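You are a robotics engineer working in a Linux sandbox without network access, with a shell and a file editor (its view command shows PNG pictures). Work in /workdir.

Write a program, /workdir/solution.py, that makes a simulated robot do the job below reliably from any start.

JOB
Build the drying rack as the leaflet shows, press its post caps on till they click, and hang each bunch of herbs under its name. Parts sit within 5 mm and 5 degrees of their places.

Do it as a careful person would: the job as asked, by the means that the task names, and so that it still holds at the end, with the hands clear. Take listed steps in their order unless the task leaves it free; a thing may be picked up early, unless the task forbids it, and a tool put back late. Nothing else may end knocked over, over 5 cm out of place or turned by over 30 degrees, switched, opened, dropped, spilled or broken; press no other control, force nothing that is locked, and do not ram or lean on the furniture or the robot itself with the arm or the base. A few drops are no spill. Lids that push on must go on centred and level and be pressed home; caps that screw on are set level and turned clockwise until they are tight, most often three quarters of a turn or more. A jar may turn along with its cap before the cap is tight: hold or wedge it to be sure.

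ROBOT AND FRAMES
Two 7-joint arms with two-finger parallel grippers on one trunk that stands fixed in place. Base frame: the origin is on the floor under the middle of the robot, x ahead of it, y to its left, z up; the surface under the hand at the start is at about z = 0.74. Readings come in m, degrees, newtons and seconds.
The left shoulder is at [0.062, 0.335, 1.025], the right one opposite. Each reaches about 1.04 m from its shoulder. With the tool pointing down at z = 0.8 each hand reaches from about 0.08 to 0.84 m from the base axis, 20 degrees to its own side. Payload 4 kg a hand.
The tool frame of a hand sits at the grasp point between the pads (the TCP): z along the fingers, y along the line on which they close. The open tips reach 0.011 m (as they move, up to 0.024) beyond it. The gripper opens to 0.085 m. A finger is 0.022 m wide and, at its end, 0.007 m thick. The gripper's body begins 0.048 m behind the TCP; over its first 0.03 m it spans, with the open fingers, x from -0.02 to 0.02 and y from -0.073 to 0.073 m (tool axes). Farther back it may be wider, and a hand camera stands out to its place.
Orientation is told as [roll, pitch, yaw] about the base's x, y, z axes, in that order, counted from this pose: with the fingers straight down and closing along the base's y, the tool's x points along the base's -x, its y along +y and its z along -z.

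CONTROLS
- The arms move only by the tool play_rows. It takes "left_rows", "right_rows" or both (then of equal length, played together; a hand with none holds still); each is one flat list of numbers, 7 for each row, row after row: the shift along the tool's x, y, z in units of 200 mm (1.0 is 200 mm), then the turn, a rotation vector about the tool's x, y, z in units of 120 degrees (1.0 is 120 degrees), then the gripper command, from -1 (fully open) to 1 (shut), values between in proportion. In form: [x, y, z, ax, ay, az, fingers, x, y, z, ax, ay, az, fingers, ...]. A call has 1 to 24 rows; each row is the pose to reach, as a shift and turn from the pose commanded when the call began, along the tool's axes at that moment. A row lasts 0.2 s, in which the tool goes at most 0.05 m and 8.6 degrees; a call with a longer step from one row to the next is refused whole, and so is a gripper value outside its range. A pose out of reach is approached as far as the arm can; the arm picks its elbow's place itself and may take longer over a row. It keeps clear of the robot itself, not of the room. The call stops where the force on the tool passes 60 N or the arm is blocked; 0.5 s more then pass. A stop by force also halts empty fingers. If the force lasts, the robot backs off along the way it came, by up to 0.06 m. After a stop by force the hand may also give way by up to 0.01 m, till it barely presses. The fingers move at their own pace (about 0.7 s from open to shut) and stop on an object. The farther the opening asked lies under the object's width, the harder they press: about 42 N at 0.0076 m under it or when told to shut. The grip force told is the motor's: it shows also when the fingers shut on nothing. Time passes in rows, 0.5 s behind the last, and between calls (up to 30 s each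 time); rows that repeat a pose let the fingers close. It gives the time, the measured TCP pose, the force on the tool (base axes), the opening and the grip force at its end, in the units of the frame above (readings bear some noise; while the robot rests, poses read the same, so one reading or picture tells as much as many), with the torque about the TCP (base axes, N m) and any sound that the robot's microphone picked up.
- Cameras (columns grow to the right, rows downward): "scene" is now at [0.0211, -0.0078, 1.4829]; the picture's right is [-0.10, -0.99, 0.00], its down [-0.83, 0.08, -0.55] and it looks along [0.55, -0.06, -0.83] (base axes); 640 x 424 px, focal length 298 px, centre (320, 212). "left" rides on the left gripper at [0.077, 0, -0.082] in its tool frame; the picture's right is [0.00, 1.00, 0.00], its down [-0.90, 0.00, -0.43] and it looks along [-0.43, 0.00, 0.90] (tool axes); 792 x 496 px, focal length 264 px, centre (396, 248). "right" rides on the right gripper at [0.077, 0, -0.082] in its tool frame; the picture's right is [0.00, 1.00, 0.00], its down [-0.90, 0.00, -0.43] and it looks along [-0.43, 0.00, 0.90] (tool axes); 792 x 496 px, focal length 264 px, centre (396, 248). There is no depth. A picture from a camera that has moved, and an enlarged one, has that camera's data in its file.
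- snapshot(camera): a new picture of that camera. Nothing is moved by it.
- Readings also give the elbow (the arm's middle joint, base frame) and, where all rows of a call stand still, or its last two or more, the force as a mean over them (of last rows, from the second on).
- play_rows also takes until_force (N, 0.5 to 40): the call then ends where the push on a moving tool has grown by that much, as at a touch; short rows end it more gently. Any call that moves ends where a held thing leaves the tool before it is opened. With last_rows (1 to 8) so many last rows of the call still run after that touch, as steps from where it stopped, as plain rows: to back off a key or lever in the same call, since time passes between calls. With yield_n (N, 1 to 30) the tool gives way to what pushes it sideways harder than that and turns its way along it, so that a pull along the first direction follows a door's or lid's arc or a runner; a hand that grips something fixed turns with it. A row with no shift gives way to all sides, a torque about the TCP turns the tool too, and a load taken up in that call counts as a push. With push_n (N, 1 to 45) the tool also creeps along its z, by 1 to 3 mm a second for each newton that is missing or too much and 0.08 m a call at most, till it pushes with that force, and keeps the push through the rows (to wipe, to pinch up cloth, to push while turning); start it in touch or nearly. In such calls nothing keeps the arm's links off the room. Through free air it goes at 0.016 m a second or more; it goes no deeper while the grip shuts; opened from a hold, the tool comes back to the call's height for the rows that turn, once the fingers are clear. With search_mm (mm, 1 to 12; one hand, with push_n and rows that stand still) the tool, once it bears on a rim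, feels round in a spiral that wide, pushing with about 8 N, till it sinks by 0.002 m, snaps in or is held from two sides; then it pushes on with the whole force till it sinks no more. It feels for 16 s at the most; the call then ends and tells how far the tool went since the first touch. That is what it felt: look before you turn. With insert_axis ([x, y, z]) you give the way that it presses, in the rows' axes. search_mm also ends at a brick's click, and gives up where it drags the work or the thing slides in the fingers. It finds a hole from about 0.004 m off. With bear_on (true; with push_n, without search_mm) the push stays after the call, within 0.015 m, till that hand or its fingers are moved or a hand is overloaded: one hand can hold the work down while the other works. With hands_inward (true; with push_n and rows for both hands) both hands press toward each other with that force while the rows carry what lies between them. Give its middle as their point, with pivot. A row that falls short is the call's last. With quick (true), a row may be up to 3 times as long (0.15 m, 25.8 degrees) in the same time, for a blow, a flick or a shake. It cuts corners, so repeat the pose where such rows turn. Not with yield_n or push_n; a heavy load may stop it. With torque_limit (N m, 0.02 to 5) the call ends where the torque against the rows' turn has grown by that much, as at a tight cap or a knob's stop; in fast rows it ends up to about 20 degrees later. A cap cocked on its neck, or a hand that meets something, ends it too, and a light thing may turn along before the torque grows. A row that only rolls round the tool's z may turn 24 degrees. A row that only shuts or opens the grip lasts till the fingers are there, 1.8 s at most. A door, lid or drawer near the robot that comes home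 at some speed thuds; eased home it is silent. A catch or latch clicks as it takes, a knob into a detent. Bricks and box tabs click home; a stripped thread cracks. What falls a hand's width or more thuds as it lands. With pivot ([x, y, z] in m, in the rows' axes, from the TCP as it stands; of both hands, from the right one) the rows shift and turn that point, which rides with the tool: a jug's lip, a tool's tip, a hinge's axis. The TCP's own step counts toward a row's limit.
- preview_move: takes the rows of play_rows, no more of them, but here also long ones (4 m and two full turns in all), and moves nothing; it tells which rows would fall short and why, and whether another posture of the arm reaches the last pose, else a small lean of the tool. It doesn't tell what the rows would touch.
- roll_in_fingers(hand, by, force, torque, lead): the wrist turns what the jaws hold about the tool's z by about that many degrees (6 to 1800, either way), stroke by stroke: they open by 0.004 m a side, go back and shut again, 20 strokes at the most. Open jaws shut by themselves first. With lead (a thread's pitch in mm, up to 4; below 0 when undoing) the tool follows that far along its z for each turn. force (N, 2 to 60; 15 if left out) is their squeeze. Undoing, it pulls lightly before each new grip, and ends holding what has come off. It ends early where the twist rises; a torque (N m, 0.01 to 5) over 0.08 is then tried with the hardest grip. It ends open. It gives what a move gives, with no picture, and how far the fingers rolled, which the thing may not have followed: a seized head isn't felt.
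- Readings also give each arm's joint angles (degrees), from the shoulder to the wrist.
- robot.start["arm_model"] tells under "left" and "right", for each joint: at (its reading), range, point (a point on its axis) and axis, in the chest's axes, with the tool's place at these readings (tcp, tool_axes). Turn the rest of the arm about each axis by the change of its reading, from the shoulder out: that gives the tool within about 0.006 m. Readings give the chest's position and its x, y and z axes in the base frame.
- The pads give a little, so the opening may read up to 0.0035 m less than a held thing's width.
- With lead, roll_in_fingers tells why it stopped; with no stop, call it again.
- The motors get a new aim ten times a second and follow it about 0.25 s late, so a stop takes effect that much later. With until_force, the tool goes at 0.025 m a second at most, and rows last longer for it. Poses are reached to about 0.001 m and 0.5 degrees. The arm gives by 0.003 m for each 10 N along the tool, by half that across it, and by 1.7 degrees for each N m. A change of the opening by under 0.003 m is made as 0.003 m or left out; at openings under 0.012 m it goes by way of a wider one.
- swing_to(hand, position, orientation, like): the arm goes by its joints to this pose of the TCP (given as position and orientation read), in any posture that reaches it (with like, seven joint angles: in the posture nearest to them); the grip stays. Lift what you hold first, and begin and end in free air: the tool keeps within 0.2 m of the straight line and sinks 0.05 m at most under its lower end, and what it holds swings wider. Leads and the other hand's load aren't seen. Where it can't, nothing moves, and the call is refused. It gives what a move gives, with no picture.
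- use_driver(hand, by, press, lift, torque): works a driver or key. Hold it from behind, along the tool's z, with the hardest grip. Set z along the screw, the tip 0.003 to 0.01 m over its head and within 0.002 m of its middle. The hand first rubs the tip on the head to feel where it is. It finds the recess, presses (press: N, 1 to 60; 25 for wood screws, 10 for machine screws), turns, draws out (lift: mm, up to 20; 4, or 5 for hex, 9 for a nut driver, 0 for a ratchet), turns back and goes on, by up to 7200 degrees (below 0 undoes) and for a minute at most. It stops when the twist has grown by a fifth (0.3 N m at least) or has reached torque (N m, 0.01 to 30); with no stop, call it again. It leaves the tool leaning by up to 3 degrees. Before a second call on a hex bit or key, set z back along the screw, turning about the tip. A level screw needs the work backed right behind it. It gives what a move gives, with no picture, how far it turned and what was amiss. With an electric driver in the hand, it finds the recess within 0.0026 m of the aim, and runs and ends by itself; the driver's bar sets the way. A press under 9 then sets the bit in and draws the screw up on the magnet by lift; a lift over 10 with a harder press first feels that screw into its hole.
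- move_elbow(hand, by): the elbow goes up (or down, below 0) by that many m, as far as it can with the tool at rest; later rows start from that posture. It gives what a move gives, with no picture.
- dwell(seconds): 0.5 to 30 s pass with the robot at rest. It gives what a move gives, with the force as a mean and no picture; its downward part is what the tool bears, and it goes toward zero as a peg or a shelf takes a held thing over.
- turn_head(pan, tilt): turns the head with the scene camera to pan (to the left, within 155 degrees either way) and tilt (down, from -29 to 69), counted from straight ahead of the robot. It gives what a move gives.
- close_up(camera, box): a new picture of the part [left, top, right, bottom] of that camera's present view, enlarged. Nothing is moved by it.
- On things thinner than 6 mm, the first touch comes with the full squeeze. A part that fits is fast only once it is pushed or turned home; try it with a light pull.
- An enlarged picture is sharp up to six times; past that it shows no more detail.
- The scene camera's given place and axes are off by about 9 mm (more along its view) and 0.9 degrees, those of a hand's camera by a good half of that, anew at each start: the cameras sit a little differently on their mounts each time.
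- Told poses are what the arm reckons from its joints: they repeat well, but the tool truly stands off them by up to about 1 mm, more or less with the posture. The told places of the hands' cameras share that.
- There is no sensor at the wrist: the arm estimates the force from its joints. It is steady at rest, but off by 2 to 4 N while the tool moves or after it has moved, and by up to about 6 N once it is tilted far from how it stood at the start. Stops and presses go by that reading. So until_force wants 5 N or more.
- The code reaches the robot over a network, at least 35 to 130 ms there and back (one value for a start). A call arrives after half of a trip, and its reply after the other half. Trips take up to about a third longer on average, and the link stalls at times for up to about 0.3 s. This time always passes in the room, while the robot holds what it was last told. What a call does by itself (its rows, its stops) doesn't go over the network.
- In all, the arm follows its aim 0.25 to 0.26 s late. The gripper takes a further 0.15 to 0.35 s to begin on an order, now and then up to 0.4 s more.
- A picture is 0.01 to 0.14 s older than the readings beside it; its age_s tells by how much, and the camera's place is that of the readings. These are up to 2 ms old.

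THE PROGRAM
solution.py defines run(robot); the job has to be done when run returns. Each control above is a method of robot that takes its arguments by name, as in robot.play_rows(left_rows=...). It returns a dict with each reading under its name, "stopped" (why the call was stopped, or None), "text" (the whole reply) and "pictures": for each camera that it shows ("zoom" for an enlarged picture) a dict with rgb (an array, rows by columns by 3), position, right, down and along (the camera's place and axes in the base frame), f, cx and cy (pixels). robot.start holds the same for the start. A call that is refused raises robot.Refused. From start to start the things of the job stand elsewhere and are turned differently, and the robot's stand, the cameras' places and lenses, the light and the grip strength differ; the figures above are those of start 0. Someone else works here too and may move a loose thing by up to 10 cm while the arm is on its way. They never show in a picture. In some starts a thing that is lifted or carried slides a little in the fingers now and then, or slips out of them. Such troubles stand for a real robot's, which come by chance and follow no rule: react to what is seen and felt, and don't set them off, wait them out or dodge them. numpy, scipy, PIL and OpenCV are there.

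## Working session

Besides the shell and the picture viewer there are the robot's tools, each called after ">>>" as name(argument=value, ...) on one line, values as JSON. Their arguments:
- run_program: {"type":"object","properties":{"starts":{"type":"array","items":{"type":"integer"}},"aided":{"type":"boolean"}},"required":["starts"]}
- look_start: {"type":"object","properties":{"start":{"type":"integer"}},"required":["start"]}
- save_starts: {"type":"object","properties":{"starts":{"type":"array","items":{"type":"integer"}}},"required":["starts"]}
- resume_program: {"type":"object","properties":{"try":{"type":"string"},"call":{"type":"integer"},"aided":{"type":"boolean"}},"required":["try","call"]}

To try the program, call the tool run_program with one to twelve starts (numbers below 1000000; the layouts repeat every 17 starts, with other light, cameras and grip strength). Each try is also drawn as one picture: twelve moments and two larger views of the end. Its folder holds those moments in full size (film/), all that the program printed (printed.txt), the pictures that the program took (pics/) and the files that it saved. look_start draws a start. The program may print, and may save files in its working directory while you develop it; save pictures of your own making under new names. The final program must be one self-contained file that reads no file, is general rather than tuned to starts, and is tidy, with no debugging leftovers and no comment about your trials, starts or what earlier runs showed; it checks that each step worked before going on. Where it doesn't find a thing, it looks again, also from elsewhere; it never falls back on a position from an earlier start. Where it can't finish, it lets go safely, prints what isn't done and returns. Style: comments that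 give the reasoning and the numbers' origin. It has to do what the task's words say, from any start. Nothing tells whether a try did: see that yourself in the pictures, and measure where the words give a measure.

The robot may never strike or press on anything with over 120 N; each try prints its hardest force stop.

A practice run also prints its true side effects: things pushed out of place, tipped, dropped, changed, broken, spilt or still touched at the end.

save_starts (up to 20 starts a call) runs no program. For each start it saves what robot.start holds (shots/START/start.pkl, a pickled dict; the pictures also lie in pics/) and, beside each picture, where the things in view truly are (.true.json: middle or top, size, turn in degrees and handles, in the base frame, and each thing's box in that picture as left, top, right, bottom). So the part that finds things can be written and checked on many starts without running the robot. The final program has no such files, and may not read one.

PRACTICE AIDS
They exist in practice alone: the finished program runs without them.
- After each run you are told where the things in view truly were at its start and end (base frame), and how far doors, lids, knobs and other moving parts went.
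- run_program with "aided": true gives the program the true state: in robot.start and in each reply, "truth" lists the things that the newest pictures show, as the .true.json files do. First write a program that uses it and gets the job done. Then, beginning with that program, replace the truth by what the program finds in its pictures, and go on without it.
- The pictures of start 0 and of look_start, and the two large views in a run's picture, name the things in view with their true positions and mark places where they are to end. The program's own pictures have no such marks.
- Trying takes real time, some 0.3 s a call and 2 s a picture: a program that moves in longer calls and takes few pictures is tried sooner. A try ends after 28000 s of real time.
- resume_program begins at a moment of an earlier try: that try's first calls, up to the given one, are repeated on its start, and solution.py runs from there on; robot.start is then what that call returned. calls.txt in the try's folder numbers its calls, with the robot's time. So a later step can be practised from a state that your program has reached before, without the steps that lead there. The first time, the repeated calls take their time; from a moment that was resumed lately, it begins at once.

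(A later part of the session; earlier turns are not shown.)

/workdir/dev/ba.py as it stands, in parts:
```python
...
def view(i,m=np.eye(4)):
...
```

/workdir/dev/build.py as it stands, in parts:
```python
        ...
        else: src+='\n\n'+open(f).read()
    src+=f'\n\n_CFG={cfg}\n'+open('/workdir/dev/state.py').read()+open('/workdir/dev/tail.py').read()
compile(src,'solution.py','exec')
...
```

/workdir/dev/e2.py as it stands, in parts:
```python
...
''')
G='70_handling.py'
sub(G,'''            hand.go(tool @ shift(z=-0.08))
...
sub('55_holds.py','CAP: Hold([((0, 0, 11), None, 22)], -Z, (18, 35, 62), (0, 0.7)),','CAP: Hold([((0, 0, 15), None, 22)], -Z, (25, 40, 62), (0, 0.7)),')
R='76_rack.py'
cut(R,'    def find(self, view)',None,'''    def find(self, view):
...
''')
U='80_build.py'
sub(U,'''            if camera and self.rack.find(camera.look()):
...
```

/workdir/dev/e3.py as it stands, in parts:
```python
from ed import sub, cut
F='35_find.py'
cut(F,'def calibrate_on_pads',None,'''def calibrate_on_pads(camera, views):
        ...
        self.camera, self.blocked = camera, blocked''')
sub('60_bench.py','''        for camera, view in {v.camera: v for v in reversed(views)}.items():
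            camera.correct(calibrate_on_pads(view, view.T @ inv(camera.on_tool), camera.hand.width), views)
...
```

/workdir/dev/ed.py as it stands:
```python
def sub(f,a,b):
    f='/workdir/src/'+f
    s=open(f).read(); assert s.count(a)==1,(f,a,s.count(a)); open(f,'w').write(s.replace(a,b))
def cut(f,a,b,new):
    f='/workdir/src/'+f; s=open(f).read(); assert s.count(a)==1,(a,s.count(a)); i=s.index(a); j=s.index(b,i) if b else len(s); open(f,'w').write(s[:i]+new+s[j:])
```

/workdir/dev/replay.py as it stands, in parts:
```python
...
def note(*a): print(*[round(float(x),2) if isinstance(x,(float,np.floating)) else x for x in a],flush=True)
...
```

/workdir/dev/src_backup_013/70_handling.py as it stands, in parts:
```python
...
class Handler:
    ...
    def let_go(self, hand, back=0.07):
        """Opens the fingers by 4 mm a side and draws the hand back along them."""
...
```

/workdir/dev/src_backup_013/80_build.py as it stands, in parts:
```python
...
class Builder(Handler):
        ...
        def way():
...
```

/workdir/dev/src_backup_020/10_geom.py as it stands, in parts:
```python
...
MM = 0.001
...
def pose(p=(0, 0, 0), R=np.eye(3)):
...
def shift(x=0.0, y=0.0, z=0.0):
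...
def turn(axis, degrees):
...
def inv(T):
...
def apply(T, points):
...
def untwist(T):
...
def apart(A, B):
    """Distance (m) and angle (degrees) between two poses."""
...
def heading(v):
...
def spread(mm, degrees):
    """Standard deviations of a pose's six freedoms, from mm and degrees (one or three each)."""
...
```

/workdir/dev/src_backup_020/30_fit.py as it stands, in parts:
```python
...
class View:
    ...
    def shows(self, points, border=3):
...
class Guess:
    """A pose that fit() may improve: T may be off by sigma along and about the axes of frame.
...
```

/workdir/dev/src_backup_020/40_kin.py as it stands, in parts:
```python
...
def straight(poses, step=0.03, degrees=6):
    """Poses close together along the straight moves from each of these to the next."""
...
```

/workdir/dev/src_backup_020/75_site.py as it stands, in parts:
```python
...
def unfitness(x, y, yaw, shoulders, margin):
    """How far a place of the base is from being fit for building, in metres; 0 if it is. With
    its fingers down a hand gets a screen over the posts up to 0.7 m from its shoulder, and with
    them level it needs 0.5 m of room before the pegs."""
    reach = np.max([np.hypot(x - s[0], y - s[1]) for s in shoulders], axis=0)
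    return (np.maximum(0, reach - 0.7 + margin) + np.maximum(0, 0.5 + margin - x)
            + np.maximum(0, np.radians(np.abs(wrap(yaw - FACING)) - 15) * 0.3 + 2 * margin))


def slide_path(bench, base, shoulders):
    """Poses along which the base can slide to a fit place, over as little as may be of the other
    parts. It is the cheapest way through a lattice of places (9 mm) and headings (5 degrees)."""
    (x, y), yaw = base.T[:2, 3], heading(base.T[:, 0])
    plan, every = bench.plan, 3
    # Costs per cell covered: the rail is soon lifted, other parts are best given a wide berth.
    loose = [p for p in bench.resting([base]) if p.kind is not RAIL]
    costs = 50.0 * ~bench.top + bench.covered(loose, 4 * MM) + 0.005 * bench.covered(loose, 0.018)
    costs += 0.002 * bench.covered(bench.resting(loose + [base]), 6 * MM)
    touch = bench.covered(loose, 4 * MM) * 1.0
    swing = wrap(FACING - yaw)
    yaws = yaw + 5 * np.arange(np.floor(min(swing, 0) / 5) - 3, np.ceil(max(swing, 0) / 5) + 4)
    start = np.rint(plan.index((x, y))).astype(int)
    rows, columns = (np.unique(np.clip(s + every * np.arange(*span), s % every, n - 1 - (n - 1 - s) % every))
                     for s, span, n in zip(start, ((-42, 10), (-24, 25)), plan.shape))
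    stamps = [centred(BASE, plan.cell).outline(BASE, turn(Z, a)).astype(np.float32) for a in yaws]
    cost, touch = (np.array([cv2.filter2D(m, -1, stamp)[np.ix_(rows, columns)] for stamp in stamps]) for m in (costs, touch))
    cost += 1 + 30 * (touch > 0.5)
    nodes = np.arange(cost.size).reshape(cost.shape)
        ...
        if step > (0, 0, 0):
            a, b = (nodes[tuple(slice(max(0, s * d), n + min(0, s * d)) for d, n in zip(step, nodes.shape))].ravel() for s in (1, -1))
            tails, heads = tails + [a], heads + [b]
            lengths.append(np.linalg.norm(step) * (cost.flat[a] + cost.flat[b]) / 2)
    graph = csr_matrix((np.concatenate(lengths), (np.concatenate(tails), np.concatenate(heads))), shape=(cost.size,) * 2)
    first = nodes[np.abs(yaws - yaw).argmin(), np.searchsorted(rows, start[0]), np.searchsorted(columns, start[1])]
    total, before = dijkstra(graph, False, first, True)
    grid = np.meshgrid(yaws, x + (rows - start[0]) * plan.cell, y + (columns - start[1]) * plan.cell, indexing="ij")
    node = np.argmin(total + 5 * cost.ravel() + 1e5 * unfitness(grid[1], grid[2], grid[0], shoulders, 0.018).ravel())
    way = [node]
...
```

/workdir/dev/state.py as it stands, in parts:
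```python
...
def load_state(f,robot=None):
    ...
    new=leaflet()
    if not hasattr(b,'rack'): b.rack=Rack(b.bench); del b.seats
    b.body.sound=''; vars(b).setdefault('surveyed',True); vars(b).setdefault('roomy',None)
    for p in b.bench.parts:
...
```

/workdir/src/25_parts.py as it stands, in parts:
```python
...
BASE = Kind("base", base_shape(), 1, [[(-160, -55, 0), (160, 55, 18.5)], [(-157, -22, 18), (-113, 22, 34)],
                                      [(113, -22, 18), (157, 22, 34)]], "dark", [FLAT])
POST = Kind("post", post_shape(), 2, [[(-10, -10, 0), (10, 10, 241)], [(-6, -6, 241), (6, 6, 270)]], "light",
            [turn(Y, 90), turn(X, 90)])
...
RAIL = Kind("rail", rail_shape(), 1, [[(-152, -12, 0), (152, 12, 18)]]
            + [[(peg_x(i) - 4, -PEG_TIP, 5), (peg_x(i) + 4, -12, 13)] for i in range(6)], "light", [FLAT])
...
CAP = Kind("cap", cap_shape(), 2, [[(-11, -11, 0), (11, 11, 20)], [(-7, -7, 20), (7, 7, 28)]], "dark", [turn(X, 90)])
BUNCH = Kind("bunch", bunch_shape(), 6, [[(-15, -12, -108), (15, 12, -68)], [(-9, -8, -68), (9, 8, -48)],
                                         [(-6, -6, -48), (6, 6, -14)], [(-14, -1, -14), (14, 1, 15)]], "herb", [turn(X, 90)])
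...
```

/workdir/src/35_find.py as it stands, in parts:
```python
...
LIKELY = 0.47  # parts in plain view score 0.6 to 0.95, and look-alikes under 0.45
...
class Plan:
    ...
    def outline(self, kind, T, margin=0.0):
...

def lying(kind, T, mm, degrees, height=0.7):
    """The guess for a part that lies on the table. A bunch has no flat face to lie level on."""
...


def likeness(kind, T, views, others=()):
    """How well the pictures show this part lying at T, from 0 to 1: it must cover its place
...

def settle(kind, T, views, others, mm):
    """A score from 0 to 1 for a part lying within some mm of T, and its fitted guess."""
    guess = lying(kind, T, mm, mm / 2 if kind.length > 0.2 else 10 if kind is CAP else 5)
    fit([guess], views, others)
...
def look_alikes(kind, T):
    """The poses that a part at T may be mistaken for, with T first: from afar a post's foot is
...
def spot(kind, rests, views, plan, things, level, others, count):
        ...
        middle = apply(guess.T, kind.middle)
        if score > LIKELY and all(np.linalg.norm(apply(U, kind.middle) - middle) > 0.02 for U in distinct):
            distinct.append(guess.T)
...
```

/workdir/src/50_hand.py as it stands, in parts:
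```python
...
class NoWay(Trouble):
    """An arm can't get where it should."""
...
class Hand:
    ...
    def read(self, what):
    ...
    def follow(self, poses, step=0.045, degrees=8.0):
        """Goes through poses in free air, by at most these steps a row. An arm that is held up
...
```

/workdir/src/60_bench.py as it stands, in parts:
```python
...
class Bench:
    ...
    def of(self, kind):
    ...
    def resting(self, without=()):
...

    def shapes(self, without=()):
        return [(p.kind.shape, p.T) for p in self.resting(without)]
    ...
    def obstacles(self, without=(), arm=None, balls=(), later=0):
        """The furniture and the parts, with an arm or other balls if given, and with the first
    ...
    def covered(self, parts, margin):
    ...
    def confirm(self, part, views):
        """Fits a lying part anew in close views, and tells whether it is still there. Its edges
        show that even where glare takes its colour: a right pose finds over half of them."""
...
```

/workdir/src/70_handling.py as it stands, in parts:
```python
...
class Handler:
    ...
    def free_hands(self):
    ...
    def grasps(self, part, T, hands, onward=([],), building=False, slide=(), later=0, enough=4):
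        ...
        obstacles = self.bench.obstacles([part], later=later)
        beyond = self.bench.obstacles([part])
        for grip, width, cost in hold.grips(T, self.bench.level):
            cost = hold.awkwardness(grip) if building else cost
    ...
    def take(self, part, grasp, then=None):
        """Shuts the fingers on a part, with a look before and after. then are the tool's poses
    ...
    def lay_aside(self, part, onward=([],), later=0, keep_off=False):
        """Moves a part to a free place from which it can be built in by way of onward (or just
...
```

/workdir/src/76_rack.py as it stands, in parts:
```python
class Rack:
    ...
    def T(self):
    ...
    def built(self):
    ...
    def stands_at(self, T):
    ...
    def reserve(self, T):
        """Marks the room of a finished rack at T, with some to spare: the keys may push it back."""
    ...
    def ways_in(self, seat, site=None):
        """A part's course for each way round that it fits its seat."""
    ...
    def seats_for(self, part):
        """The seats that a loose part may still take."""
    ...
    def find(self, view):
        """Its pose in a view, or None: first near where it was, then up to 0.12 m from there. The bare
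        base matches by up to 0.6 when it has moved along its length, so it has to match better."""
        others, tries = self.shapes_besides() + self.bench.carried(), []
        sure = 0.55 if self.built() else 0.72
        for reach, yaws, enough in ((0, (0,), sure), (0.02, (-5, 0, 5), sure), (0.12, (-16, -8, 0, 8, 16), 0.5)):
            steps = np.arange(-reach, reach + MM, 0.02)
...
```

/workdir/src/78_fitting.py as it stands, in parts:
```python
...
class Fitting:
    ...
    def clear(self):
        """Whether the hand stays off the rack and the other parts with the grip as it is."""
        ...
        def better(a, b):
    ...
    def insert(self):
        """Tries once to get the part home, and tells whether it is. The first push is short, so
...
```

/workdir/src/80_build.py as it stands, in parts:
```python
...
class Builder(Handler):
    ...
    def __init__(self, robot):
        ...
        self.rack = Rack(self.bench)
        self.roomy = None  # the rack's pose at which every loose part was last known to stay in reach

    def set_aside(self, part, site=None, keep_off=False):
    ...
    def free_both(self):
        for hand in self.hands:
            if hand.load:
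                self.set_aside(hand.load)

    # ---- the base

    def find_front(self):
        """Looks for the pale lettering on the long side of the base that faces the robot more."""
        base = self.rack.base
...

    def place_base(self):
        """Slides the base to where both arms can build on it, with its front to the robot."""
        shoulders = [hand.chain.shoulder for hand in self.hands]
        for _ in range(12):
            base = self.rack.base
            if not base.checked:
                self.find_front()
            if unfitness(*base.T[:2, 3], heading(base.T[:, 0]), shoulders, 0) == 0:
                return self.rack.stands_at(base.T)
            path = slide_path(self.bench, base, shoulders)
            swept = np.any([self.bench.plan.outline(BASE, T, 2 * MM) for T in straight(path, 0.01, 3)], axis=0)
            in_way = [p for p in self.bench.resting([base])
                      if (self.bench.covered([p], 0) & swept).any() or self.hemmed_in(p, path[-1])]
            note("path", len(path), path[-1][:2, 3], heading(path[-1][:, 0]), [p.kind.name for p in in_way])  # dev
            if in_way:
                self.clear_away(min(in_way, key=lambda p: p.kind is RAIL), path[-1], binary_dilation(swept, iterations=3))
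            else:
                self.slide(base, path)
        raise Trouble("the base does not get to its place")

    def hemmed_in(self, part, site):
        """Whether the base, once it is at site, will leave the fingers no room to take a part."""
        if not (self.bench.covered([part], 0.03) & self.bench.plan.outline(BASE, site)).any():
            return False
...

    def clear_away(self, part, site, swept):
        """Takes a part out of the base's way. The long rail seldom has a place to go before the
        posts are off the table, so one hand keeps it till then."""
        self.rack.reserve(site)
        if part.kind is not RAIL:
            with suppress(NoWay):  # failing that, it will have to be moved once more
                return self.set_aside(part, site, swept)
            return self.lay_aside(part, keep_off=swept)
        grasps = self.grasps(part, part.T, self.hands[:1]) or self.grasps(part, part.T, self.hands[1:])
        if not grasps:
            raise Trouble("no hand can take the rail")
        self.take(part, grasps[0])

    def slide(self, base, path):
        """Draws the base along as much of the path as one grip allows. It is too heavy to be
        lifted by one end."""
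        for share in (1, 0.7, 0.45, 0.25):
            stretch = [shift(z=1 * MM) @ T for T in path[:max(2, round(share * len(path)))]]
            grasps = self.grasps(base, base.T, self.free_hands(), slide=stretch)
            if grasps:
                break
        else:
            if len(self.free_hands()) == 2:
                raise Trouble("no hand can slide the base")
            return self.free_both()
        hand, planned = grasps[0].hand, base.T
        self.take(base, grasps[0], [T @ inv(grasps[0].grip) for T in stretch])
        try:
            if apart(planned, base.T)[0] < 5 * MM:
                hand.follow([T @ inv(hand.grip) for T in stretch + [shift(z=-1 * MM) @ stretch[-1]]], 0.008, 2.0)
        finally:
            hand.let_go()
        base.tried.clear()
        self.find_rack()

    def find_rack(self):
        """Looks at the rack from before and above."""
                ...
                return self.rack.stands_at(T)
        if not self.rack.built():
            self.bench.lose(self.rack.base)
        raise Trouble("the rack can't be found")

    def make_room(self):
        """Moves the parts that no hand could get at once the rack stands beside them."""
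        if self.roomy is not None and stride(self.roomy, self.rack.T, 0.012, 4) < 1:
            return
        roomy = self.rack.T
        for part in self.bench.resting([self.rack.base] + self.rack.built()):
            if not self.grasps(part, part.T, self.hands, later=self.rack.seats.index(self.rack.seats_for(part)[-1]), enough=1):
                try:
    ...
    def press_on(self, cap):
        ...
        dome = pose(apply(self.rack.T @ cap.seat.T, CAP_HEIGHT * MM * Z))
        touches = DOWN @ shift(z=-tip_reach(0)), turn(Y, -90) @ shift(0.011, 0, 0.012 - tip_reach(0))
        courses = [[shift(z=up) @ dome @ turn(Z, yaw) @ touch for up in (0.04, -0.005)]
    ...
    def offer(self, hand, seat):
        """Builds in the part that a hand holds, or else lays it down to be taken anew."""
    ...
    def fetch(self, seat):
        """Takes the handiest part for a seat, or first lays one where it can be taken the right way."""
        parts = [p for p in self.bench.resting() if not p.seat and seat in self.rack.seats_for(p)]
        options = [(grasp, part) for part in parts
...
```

View /workdir/pics/m.png

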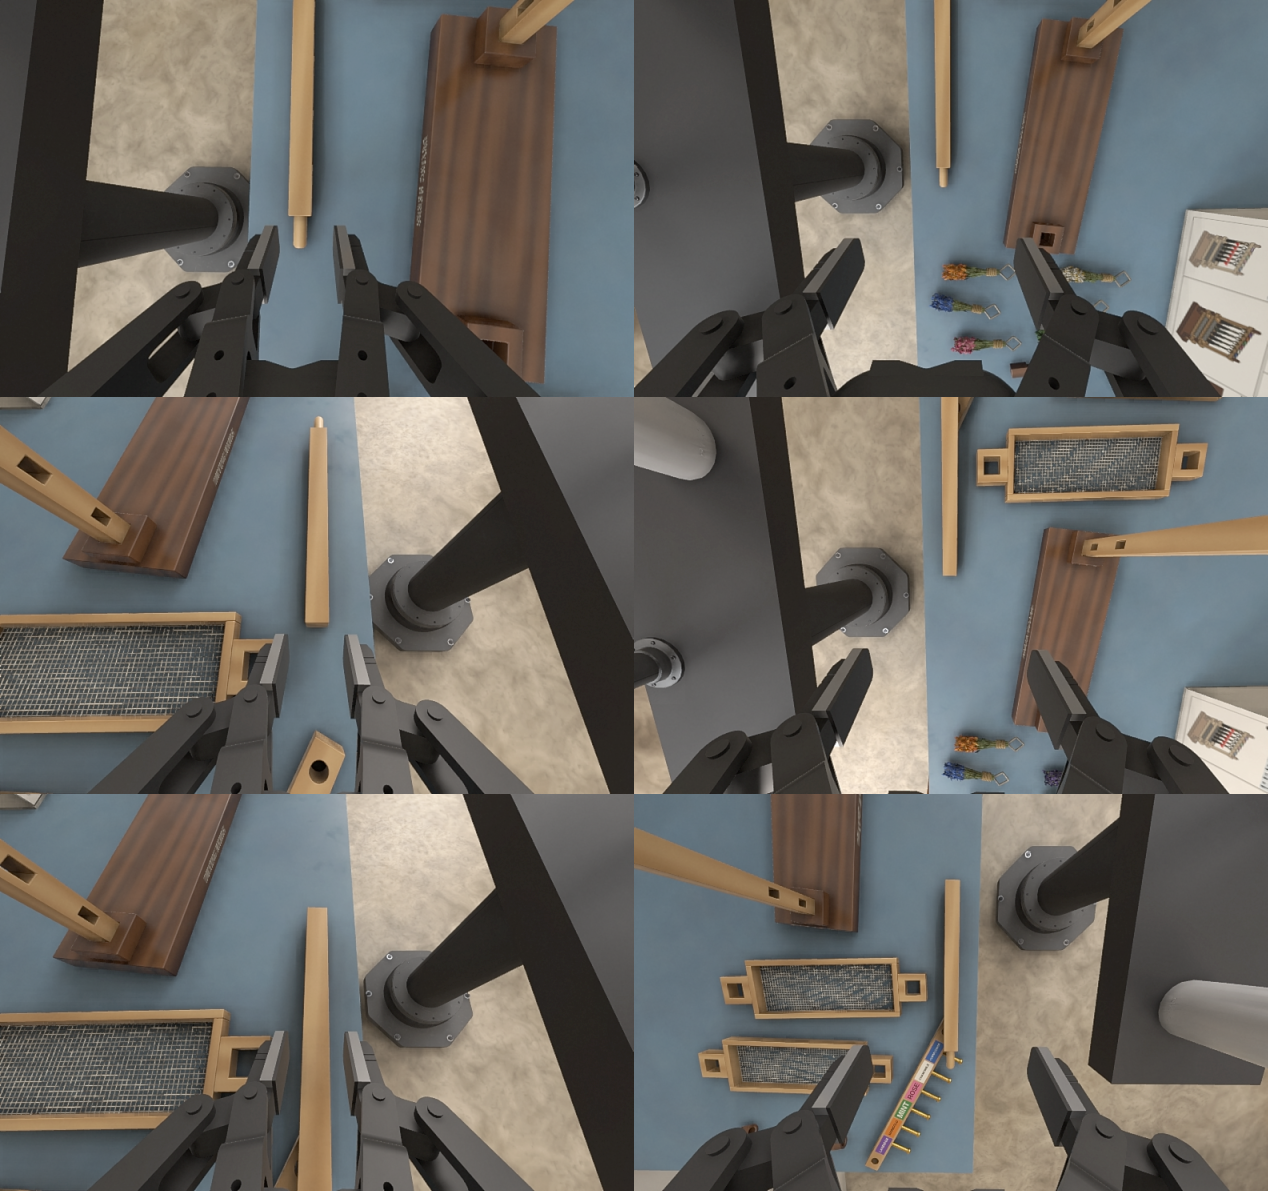

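```bash
cd /workdir/dev && cp -r ../src src_backup_023 && cat > /tmp/e1.py <<'EOF'
import sys; sys.path.insert(0,'/workdir/dev')
from ed import sub, cut
# ---- finding
cut('35_find.py','def lying(kind','def likeness(','''def lying(kind, T, mm, degrees, height=0.7, tilt=0.15):
    """The guess for a part that lies on the table. A bunch has no flat face to lie level on."""
    height, tilt = (max(height, 2.0), 3.0) if kind is BUNCH else (height, tilt)
    return Guess(kind.shape, T, spread((mm, mm, height), (tilt, tilt, degrees)), pose(apply(T, kind.middle)))


''')
sub('35_find.py','def settle(kind, T, views, others, mm):','def settle(kind, T, views, others, mm, **leeway):')
sub('35_find.py','10 if kind is CAP else 5)','10 if kind is CAP else 5, **leeway)')
sub('35_find.py','''        if score > LIKELY and all(np''','''        # A long part that runs out of the pictures would match anywhere along its length.
        whole = np.any([view.shows(apply(guess.T, kind.corners)) for view in views], axis=0).mean() > 0.85
        if score > LIKELY and whole and all(np''')
cut('60_bench.py','''        """Fits a lying part anew in close''',None,'''        """Fits a lying part anew in close views, and tells whether it is still there. Its edges show
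        that even where glare takes its colour. A right pose finds over half of them, and for a long
        part, whose sides also match when it has moved along them, over two thirds."""
        kind, others = part.kind, self.shapes([part])
        score, guess = settle(kind, part.T, views, others, 2.0)
        if guess.share < 0.7:  # it may lie another way round, or have fallen onto another part
            tries = [settle(kind, T, views, others, 2.0) for T in look_alikes(kind, part.T)[1:]]
            tries += [settle(kind, shift(z=5 * MM) @ part.T, views, others, 3.0, height=4.0, tilt=2.0)] * (kind.length > 0.2)
            note("others", guess.share, np.array([t[1].share for t in tries]))  # dev
            score, guess = max([(score, guess)] + [t for t in tries if t[1].share > guess.share + 0.08], key=lambda t: t[1].share)
        note("confirm", part.kind.name, score, guess.share, guess.shown, untwist(inv(part.T) @ guess.T) / spread(1, 1))  # dev
        least = 0.62 if kind.length > 0.2 else 0.45 if score > LIKELY else 0.6
        there = guess.share > least and (score > LIKELY or guess.shown > 30)
        if there:
            part.T = guess.T
        return there

''')
sub('60_bench.py','''    def shapes(self, without=()):''','''    def loose(self):
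        """The parts that lie on the table, waiting to be built in."""
        return [p for p in self.resting() if p.kind is not BASE and not p.seat]

    def shapes(self, without=()):''')
# ---- handling
sub('70_handling.py','''        beyond = self.bench.obstacles([part])
''','''        beyond = self.bench.obstacles([part] + [p for p in self.bench.parts if p.seat and part.kind is BASE])
''')
# ---- site
sub('75_site.py','''    loose = [p for p in bench.resting([base]) if p.kind is not RAIL]
    costs = 50.0 * ~bench.top + bench.covered(loose, 4 * MM) + 0.005 * bench.covered(loose, 0.018)
    costs += 0.002 * bench.covered(bench.resting(loose + [base]), 6 * MM)
    touch = bench.covered(loose, 4 * MM) * 1.0
''','''    rails, others = ([p for p in bench.loose() if (p.kind is RAIL) == rail] for rail in (True, False))
    touch = 1.0 * bench.covered(others, 4 * MM)
    costs = 50.0 * ~bench.top + touch + 0.005 * bench.covered(others, 0.018) + 0.002 * bench.covered(rails, 6 * MM)
''')
# ---- rack
sub('76_rack.py','''        """Its pose in a view, or None: first near where it was, then up to 0.12 m from there. The bare
        base matches by up to 0.6 when it has moved along its length, so it has to match better."""''','''        """Its pose in a view, or None: first near where it was, then up to 0.12 m from there. The bare
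        base matches by up to 0.6 when it has moved along its length, so it has to match better;
        with screens, many edges lie between like tones and about half are found."""''')
sub('76_rack.py','sure = 0.55 if self.built() else 0.72','sure = np.interp(len(self.built()), (0, 2, 5), (0.72, 0.55, 0.46))')
sub('76_rack.py','(-16, -8, 0, 8, 16), 0.5))','(-16, -8, 0, 8, 16), 0.46))')
# ---- builder
cut('80_build.py','    def place_base(self):','    def hemmed_in','''    def place_base(self):
        """Slides the base to where both arms can build on it, with its front to the robot. Once
        parts stand on it, it is left unless it is 10 mm further off than that."""
        shoulders = [hand.chain.shoulder for hand in self.hands]
        for _ in range(12):
            base = self.rack.base
            if not base.checked:
                self.find_front()
            if unfitness(*base.T[:2, 3], heading(base.T[:, 0]), shoulders, -0.01 if self.rack.built() else 0) == 0:
                return self.rack.stands_at(base.T)
            path = slide_path(self.bench, base, shoulders)
            swept = np.any([self.bench.plan.outline(BASE, T, 2 * MM) for T in straight(path, 0.01, 3)], axis=0)
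            held = [hand.load for hand in self.hands if hand.load]
            in_way = [p for p in held if p.kind is not RAIL] + [
                p for p in self.bench.loose() if (self.bench.covered([p], 0) & swept).any() or self.hemmed_in(p, path[-1])]
            note("path", len(path), path[-1][:2, 3], heading(path[-1][:, 0]), [p.kind.name for p in in_way])  # dev
            if in_way or not self.slide(base, path):
                if not in_way + held:
                    raise NoWay("no hand can slide the base")
                self.clear_away(min(in_way + held, key=lambda p: p.kind is RAIL), path[-1], binary_dilation(swept, iterations=3))
        raise NoWay("the base does not get to its place")

''')
cut('80_build.py','    def clear_away(self','    def find_rack','''    def clear_away(self, part, site, swept):
        """Takes a part out of the base's way. The long rail seldom has a place to go before the
        posts are off the table, so one hand keeps it till then."""
        self.rack.reserve(site)
        if part.kind is RAIL and len(self.free_hands()) == 2:
            for hand in self.hands:
                for grasp in self.grasps(part, part.T, [hand])[:1]:
                    return self.take(part, grasp)
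        with suppress(NoWay):  # failing that, it will have to be moved once more
            return self.set_aside(part, site, swept)
        self.lay_aside(part, keep_off=swept)

    def slide(self, base, path):
        """Draws the base along as much of the path as one grip allows, since it is too heavy to be
        lifted by one end. Tells whether a free hand could."""
        for share in (1, 0.7, 0.45, 0.25):
            stretch = [shift(z=1 * MM) @ T for T in path[:max(2, round(share * len(path)))]]
            grasps = self.grasps(base, base.T, self.free_hands(), slide=stretch)
            if grasps:
                break
        else:
            return False
        hand, planned = grasps[0].hand, base.T
        self.take(base, grasps[0], [T @ inv(grasps[0].grip) for T in stretch])
        try:
            if apart(planned, base.T)[0] < 5 * MM:
                hand.follow([T @ inv(hand.grip) for T in stretch + [shift(z=-1 * MM) @ stretch[-1]]], 0.008, 2.0)
        finally:
            hand.let_go()
            self.rack.stands_at(base.T)
        base.tried.clear()
        self.find_rack()
        return True

''')
sub('80_build.py','''        for hand in self.hands:
            if hand.load and seat in self.rack.seats_for(hand.load):
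                return self.offer(hand, seat)
        if not self.rack.built():
            self.place_base()
        elif seat.kind is not POST:
            self.free_both()
''','''        if not self.rack.built():
            self.place_base()
        elif len(self.rack.built()) < 5:  # it may have been moved; a screen will cover the grips on it
            with suppress(NoWay):
                self.place_base()
        for hand in self.hands:
            if hand.load and seat in self.rack.seats_for(hand.load):
                return self.offer(hand, seat)
        if seat.kind is not POST:
            self.free_both()
''')
sub('80_build.py','for part in self.bench.resting([self.rack.base] + self.rack.built()):','for part in self.bench.loose():')
sub('80_build.py','parts = [p for p in self.bench.resting() if not p.seat and seat in self.rack.seats_for(p)]','parts = [p for p in self.bench.loose() if seat in self.rack.seats_for(p)]')
sub('80_build.py','turn(Y, -90) @ shift(0.011','turn(Y, -89) @ shift(0.011')
EOF
python3 /tmp/e1.py && cd /workdir && python3 dev/build.py dev troubles=8 && python3 dev/names.py; grep -h "CHECKPOINT" runs/023_start39/notes.txt | uniq | head -12
```

```text
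2638 lines
undefined set()
unused ['_get', '_none', '_io', '_os', 'persistent_id', 'persistent_load', '_js']
unknown self attrs set()
unread attrs {'wood'}
[0 0s] CHECKPOINT 0
[49 124s] CHECKPOINT 0
[57 146s] CHECKPOINT 0
[64 169s] CHECKPOINT 0
[87 231s] CHECKPOINT 1
[98 260s] CHECKPOINT 1
[120 296s] CHECKPOINT 2
[131 324s] CHECKPOINT 2
[153 358s] CHECKPOINT 3
[162 377s] CHECKPOINT 3
[185 411s] CHECKPOINT 4
```

```bash
cd /workdir && cat > dev/t_reach.py <<'EOF'
exec(open('/workdir/dev/replay.py').read())
B=load_state('runs/023_start39/state_185.pkl'); b=B.bench
T0=B.rack.T.copy()
for y in (0.059,-0.04):
  for x in (0.62,0.65,0.67,0.68,0.69,0.70,0.71,0.72):
    T=T0.copy(); T[0,3]=x; T[1,3]=y; B.rack.stands_at(T)
    out=[]
    for seat in (B.rack.seats[4],B.rack.seats[8]):
        part=b.of(seat.kind)[0]
        g=B.grasps(part,part.T,B.hands,B.rack.ways_in(seat),True)
        out.append([(x.hand.name,round(float(x.cost),1)) for x in g[:1]])
    print(x,y,[round(float(np.hypot(x-h.chain.shoulder[0],y-h.chain.shoulder[1])),3) for h in B.hands],out)
EOF
python3 dev/t_reach.py
```

```text
0.62 0.059 [0.623, 0.687] [[('left', 1.8)], [('left', 2.5)]]
0.65 0.059 [0.65, 0.712] [[('left', 2.7)], [('left', 3.3)]]
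0.67 0.059 [0.668, 0.728] [[('left', 3.8)], [('left', 5.7)]]
0.68 0.059 [0.677, 0.737] [[('left', 4.9)], []]
0.69 0.059 [0.686, 0.745] [[], []]
0.7 0.059 [0.696, 0.754] [[], []]
0.71 0.059 [0.705, 0.762] [[], []]
0.72 0.059 [0.714, 0.771] [[], []]
0.62 -0.04 [0.673, 0.635] [[('left', 2.1)], [('left', 4.0)]]
0.65 -0.04 [0.698, 0.662] [[('left', 2.9)], []]
0.67 -0.04 [0.715, 0.68] [[], []]
0.68 -0.04 [0.723, 0.689] [[], []]
0.69 -0.04 [0.732, 0.698] [[], []]
0.7 -0.04 [0.741, 0.707] [[], []]
0.71 -0.04 [0.749, 0.716] [[], []]
0.72 -0.04 [0.758, 0.726] [[], []]
```

```bash
cd /workdir/dev && cat > /tmp/e1.py <<'EOF'
import sys; sys.path.insert(0,'/workdir/dev')
from ed import sub, cut
sub('75_site.py','''    its fingers down a hand gets a screen over the posts up to 0.7 m from its shoulder, and with
    them level it needs 0.5 m of room before the pegs."""''','''    its fingers down a hand gets the rail over the posts up to 0.69 m from its shoulder, and with
    them level it needs 0.5 m of room before the pegs."""''')
sub('75_site.py','reach - 0.7 + margin','reach - 0.69 + margin')
sub('75_site.py','- 15) * 0.3 + 2 * margin))','- 15) * 0.3 + 3 * margin))')
sub('75_site.py','shoulders, 0.018).ravel())','shoulders, 0.01).ravel())')
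sub('80_build.py','''Once
        parts stand on it, it is left unless it is 10 mm further off than that."""''','''Once
        it has been there, it is left unless it is 7 mm further off than that."""''')
sub('80_build.py','''-0.01 if self.rack.built() else 0) == 0:
''','''-0.007 * self.sited) == 0:
                self.sited = True
''')
sub('80_build.py','''        self.roomy = None  # the rack's''','''        self.sited = False
        self.roomy = None  # the rack's''')
EOF
python3 /tmp/e1.py && cd /workdir && sed -i "s/vars(b).setdefault('roomy',None)/vars(b).setdefault('roomy',None); vars(b).setdefault('sited',True)/" dev/state.py && python3 dev/build.py dev troubles=6 stop=5 resume=runs/023_start39/state_120.pkl
```

```text
2640 lines
```

>>> resume_program(try="023_start39", call=120)

```text
start 39: the program ran to its end; ended at 508 s after 114 calls; force stops 0; side effects: none; picture: runs/024_start39/film.png
truly, at the start (base frame, m): rack base middle [0.794, 0.055, 0.757], turned -81.0 degrees; rack post middle [0.497, 0.096, 0.75], turned 90.0 degrees; drying screen middle [0.683, 0.297, 0.748], turned 1.0 degrees; wooden key middle [0.644, -0.309, 0.746], turned -155.0 degrees; wooden key middle [0.587, -0.453, 0.746], turned -8.0 degrees; rack post middle [0.548, 0.023, 0.75], turned 95.0 degrees; drying screen middle [0.663, 0.413, 0.748], turned 0.0 degrees; wooden key middle [0.837, -0.387, 0.746], turned -78.0 degrees; wooden key middle [0.741, -0.394, 0.746], turned -86.0 degrees; lavender bunch middle [0.772, -0.228, 0.752], turned -84.0 degrees; marigold bunch middle [0.555, -0.171, 0.752], turned -87.0 degrees; mint bunch middle [0.76, -0.282, 0.752], turned -90.0 degrees; rose bunch middle [0.542, -0.322, 0.752], turned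 -119.0 degrees; chamomile bunch middle [0.724, -0.166, 0.752], turned -94.0 degrees; cornflower bunch middle [0.595, -0.229, 0.752], turned -84.0 degrees; peg rail middle [0.641, 0.032, 0.749], turned -90.0 degrees
truly, at the end (base frame, m): rack base middle [0.632, 0.038, 0.757], turned -83.0 degrees; rack post middle [0.647, -0.097, 0.879], turned 97.0 degrees; drying screen middle [0.633, 0.038, 0.81], turned -84.0 degrees; wooden key middle [0.612, 0.171, 0.796], turned -83.0 degrees; rack post middle [0.616, 0.172, 0.879], turned 97.0 degrees; drying screen middle [0.663, 0.413, 0.748], turned 0.0 degrees; wooden key middle [0.837, -0.387, 0.746], turned -78.0 degrees; wooden key middle [0.643, -0.097, 0.796], turned -83.0 degrees; lavender bunch middle [0.772, -0.228, 0.752], turned -84.0 degrees; marigold bunch middle [0.555, -0.171, 0.752], turned -87.0 degrees; mint bunch middle [0.76, -0.282, 0.752], turned -90.0 degrees; rose bunch middle [0.542, -0.322, 0.752], turned -119.0 degrees; chamomile bunch middle [0.724, -0.166, 0.752], turned -94.0 degrees; peg rail middle [0.591, 0.543, 0.749], turned -150.0 degrees; post cap middle [0.681, 0.498, 0.751], turned -140.0 degrees; post cap middle [0.548, 0.611, 0.751], turned 75.0 degrees
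real 238 cpu 29 calls 114 {'t': 507.1, 'pics': 44, 'base': 120}
```

```bash
cd /workdir && python3 dev/build.py dev troubles=12; df -h /workdir | tail -1; du -sh runs
```

```text
2640 lines
/dev/vda        252G  5.5G   76G   7% /
3.9G	runs
```

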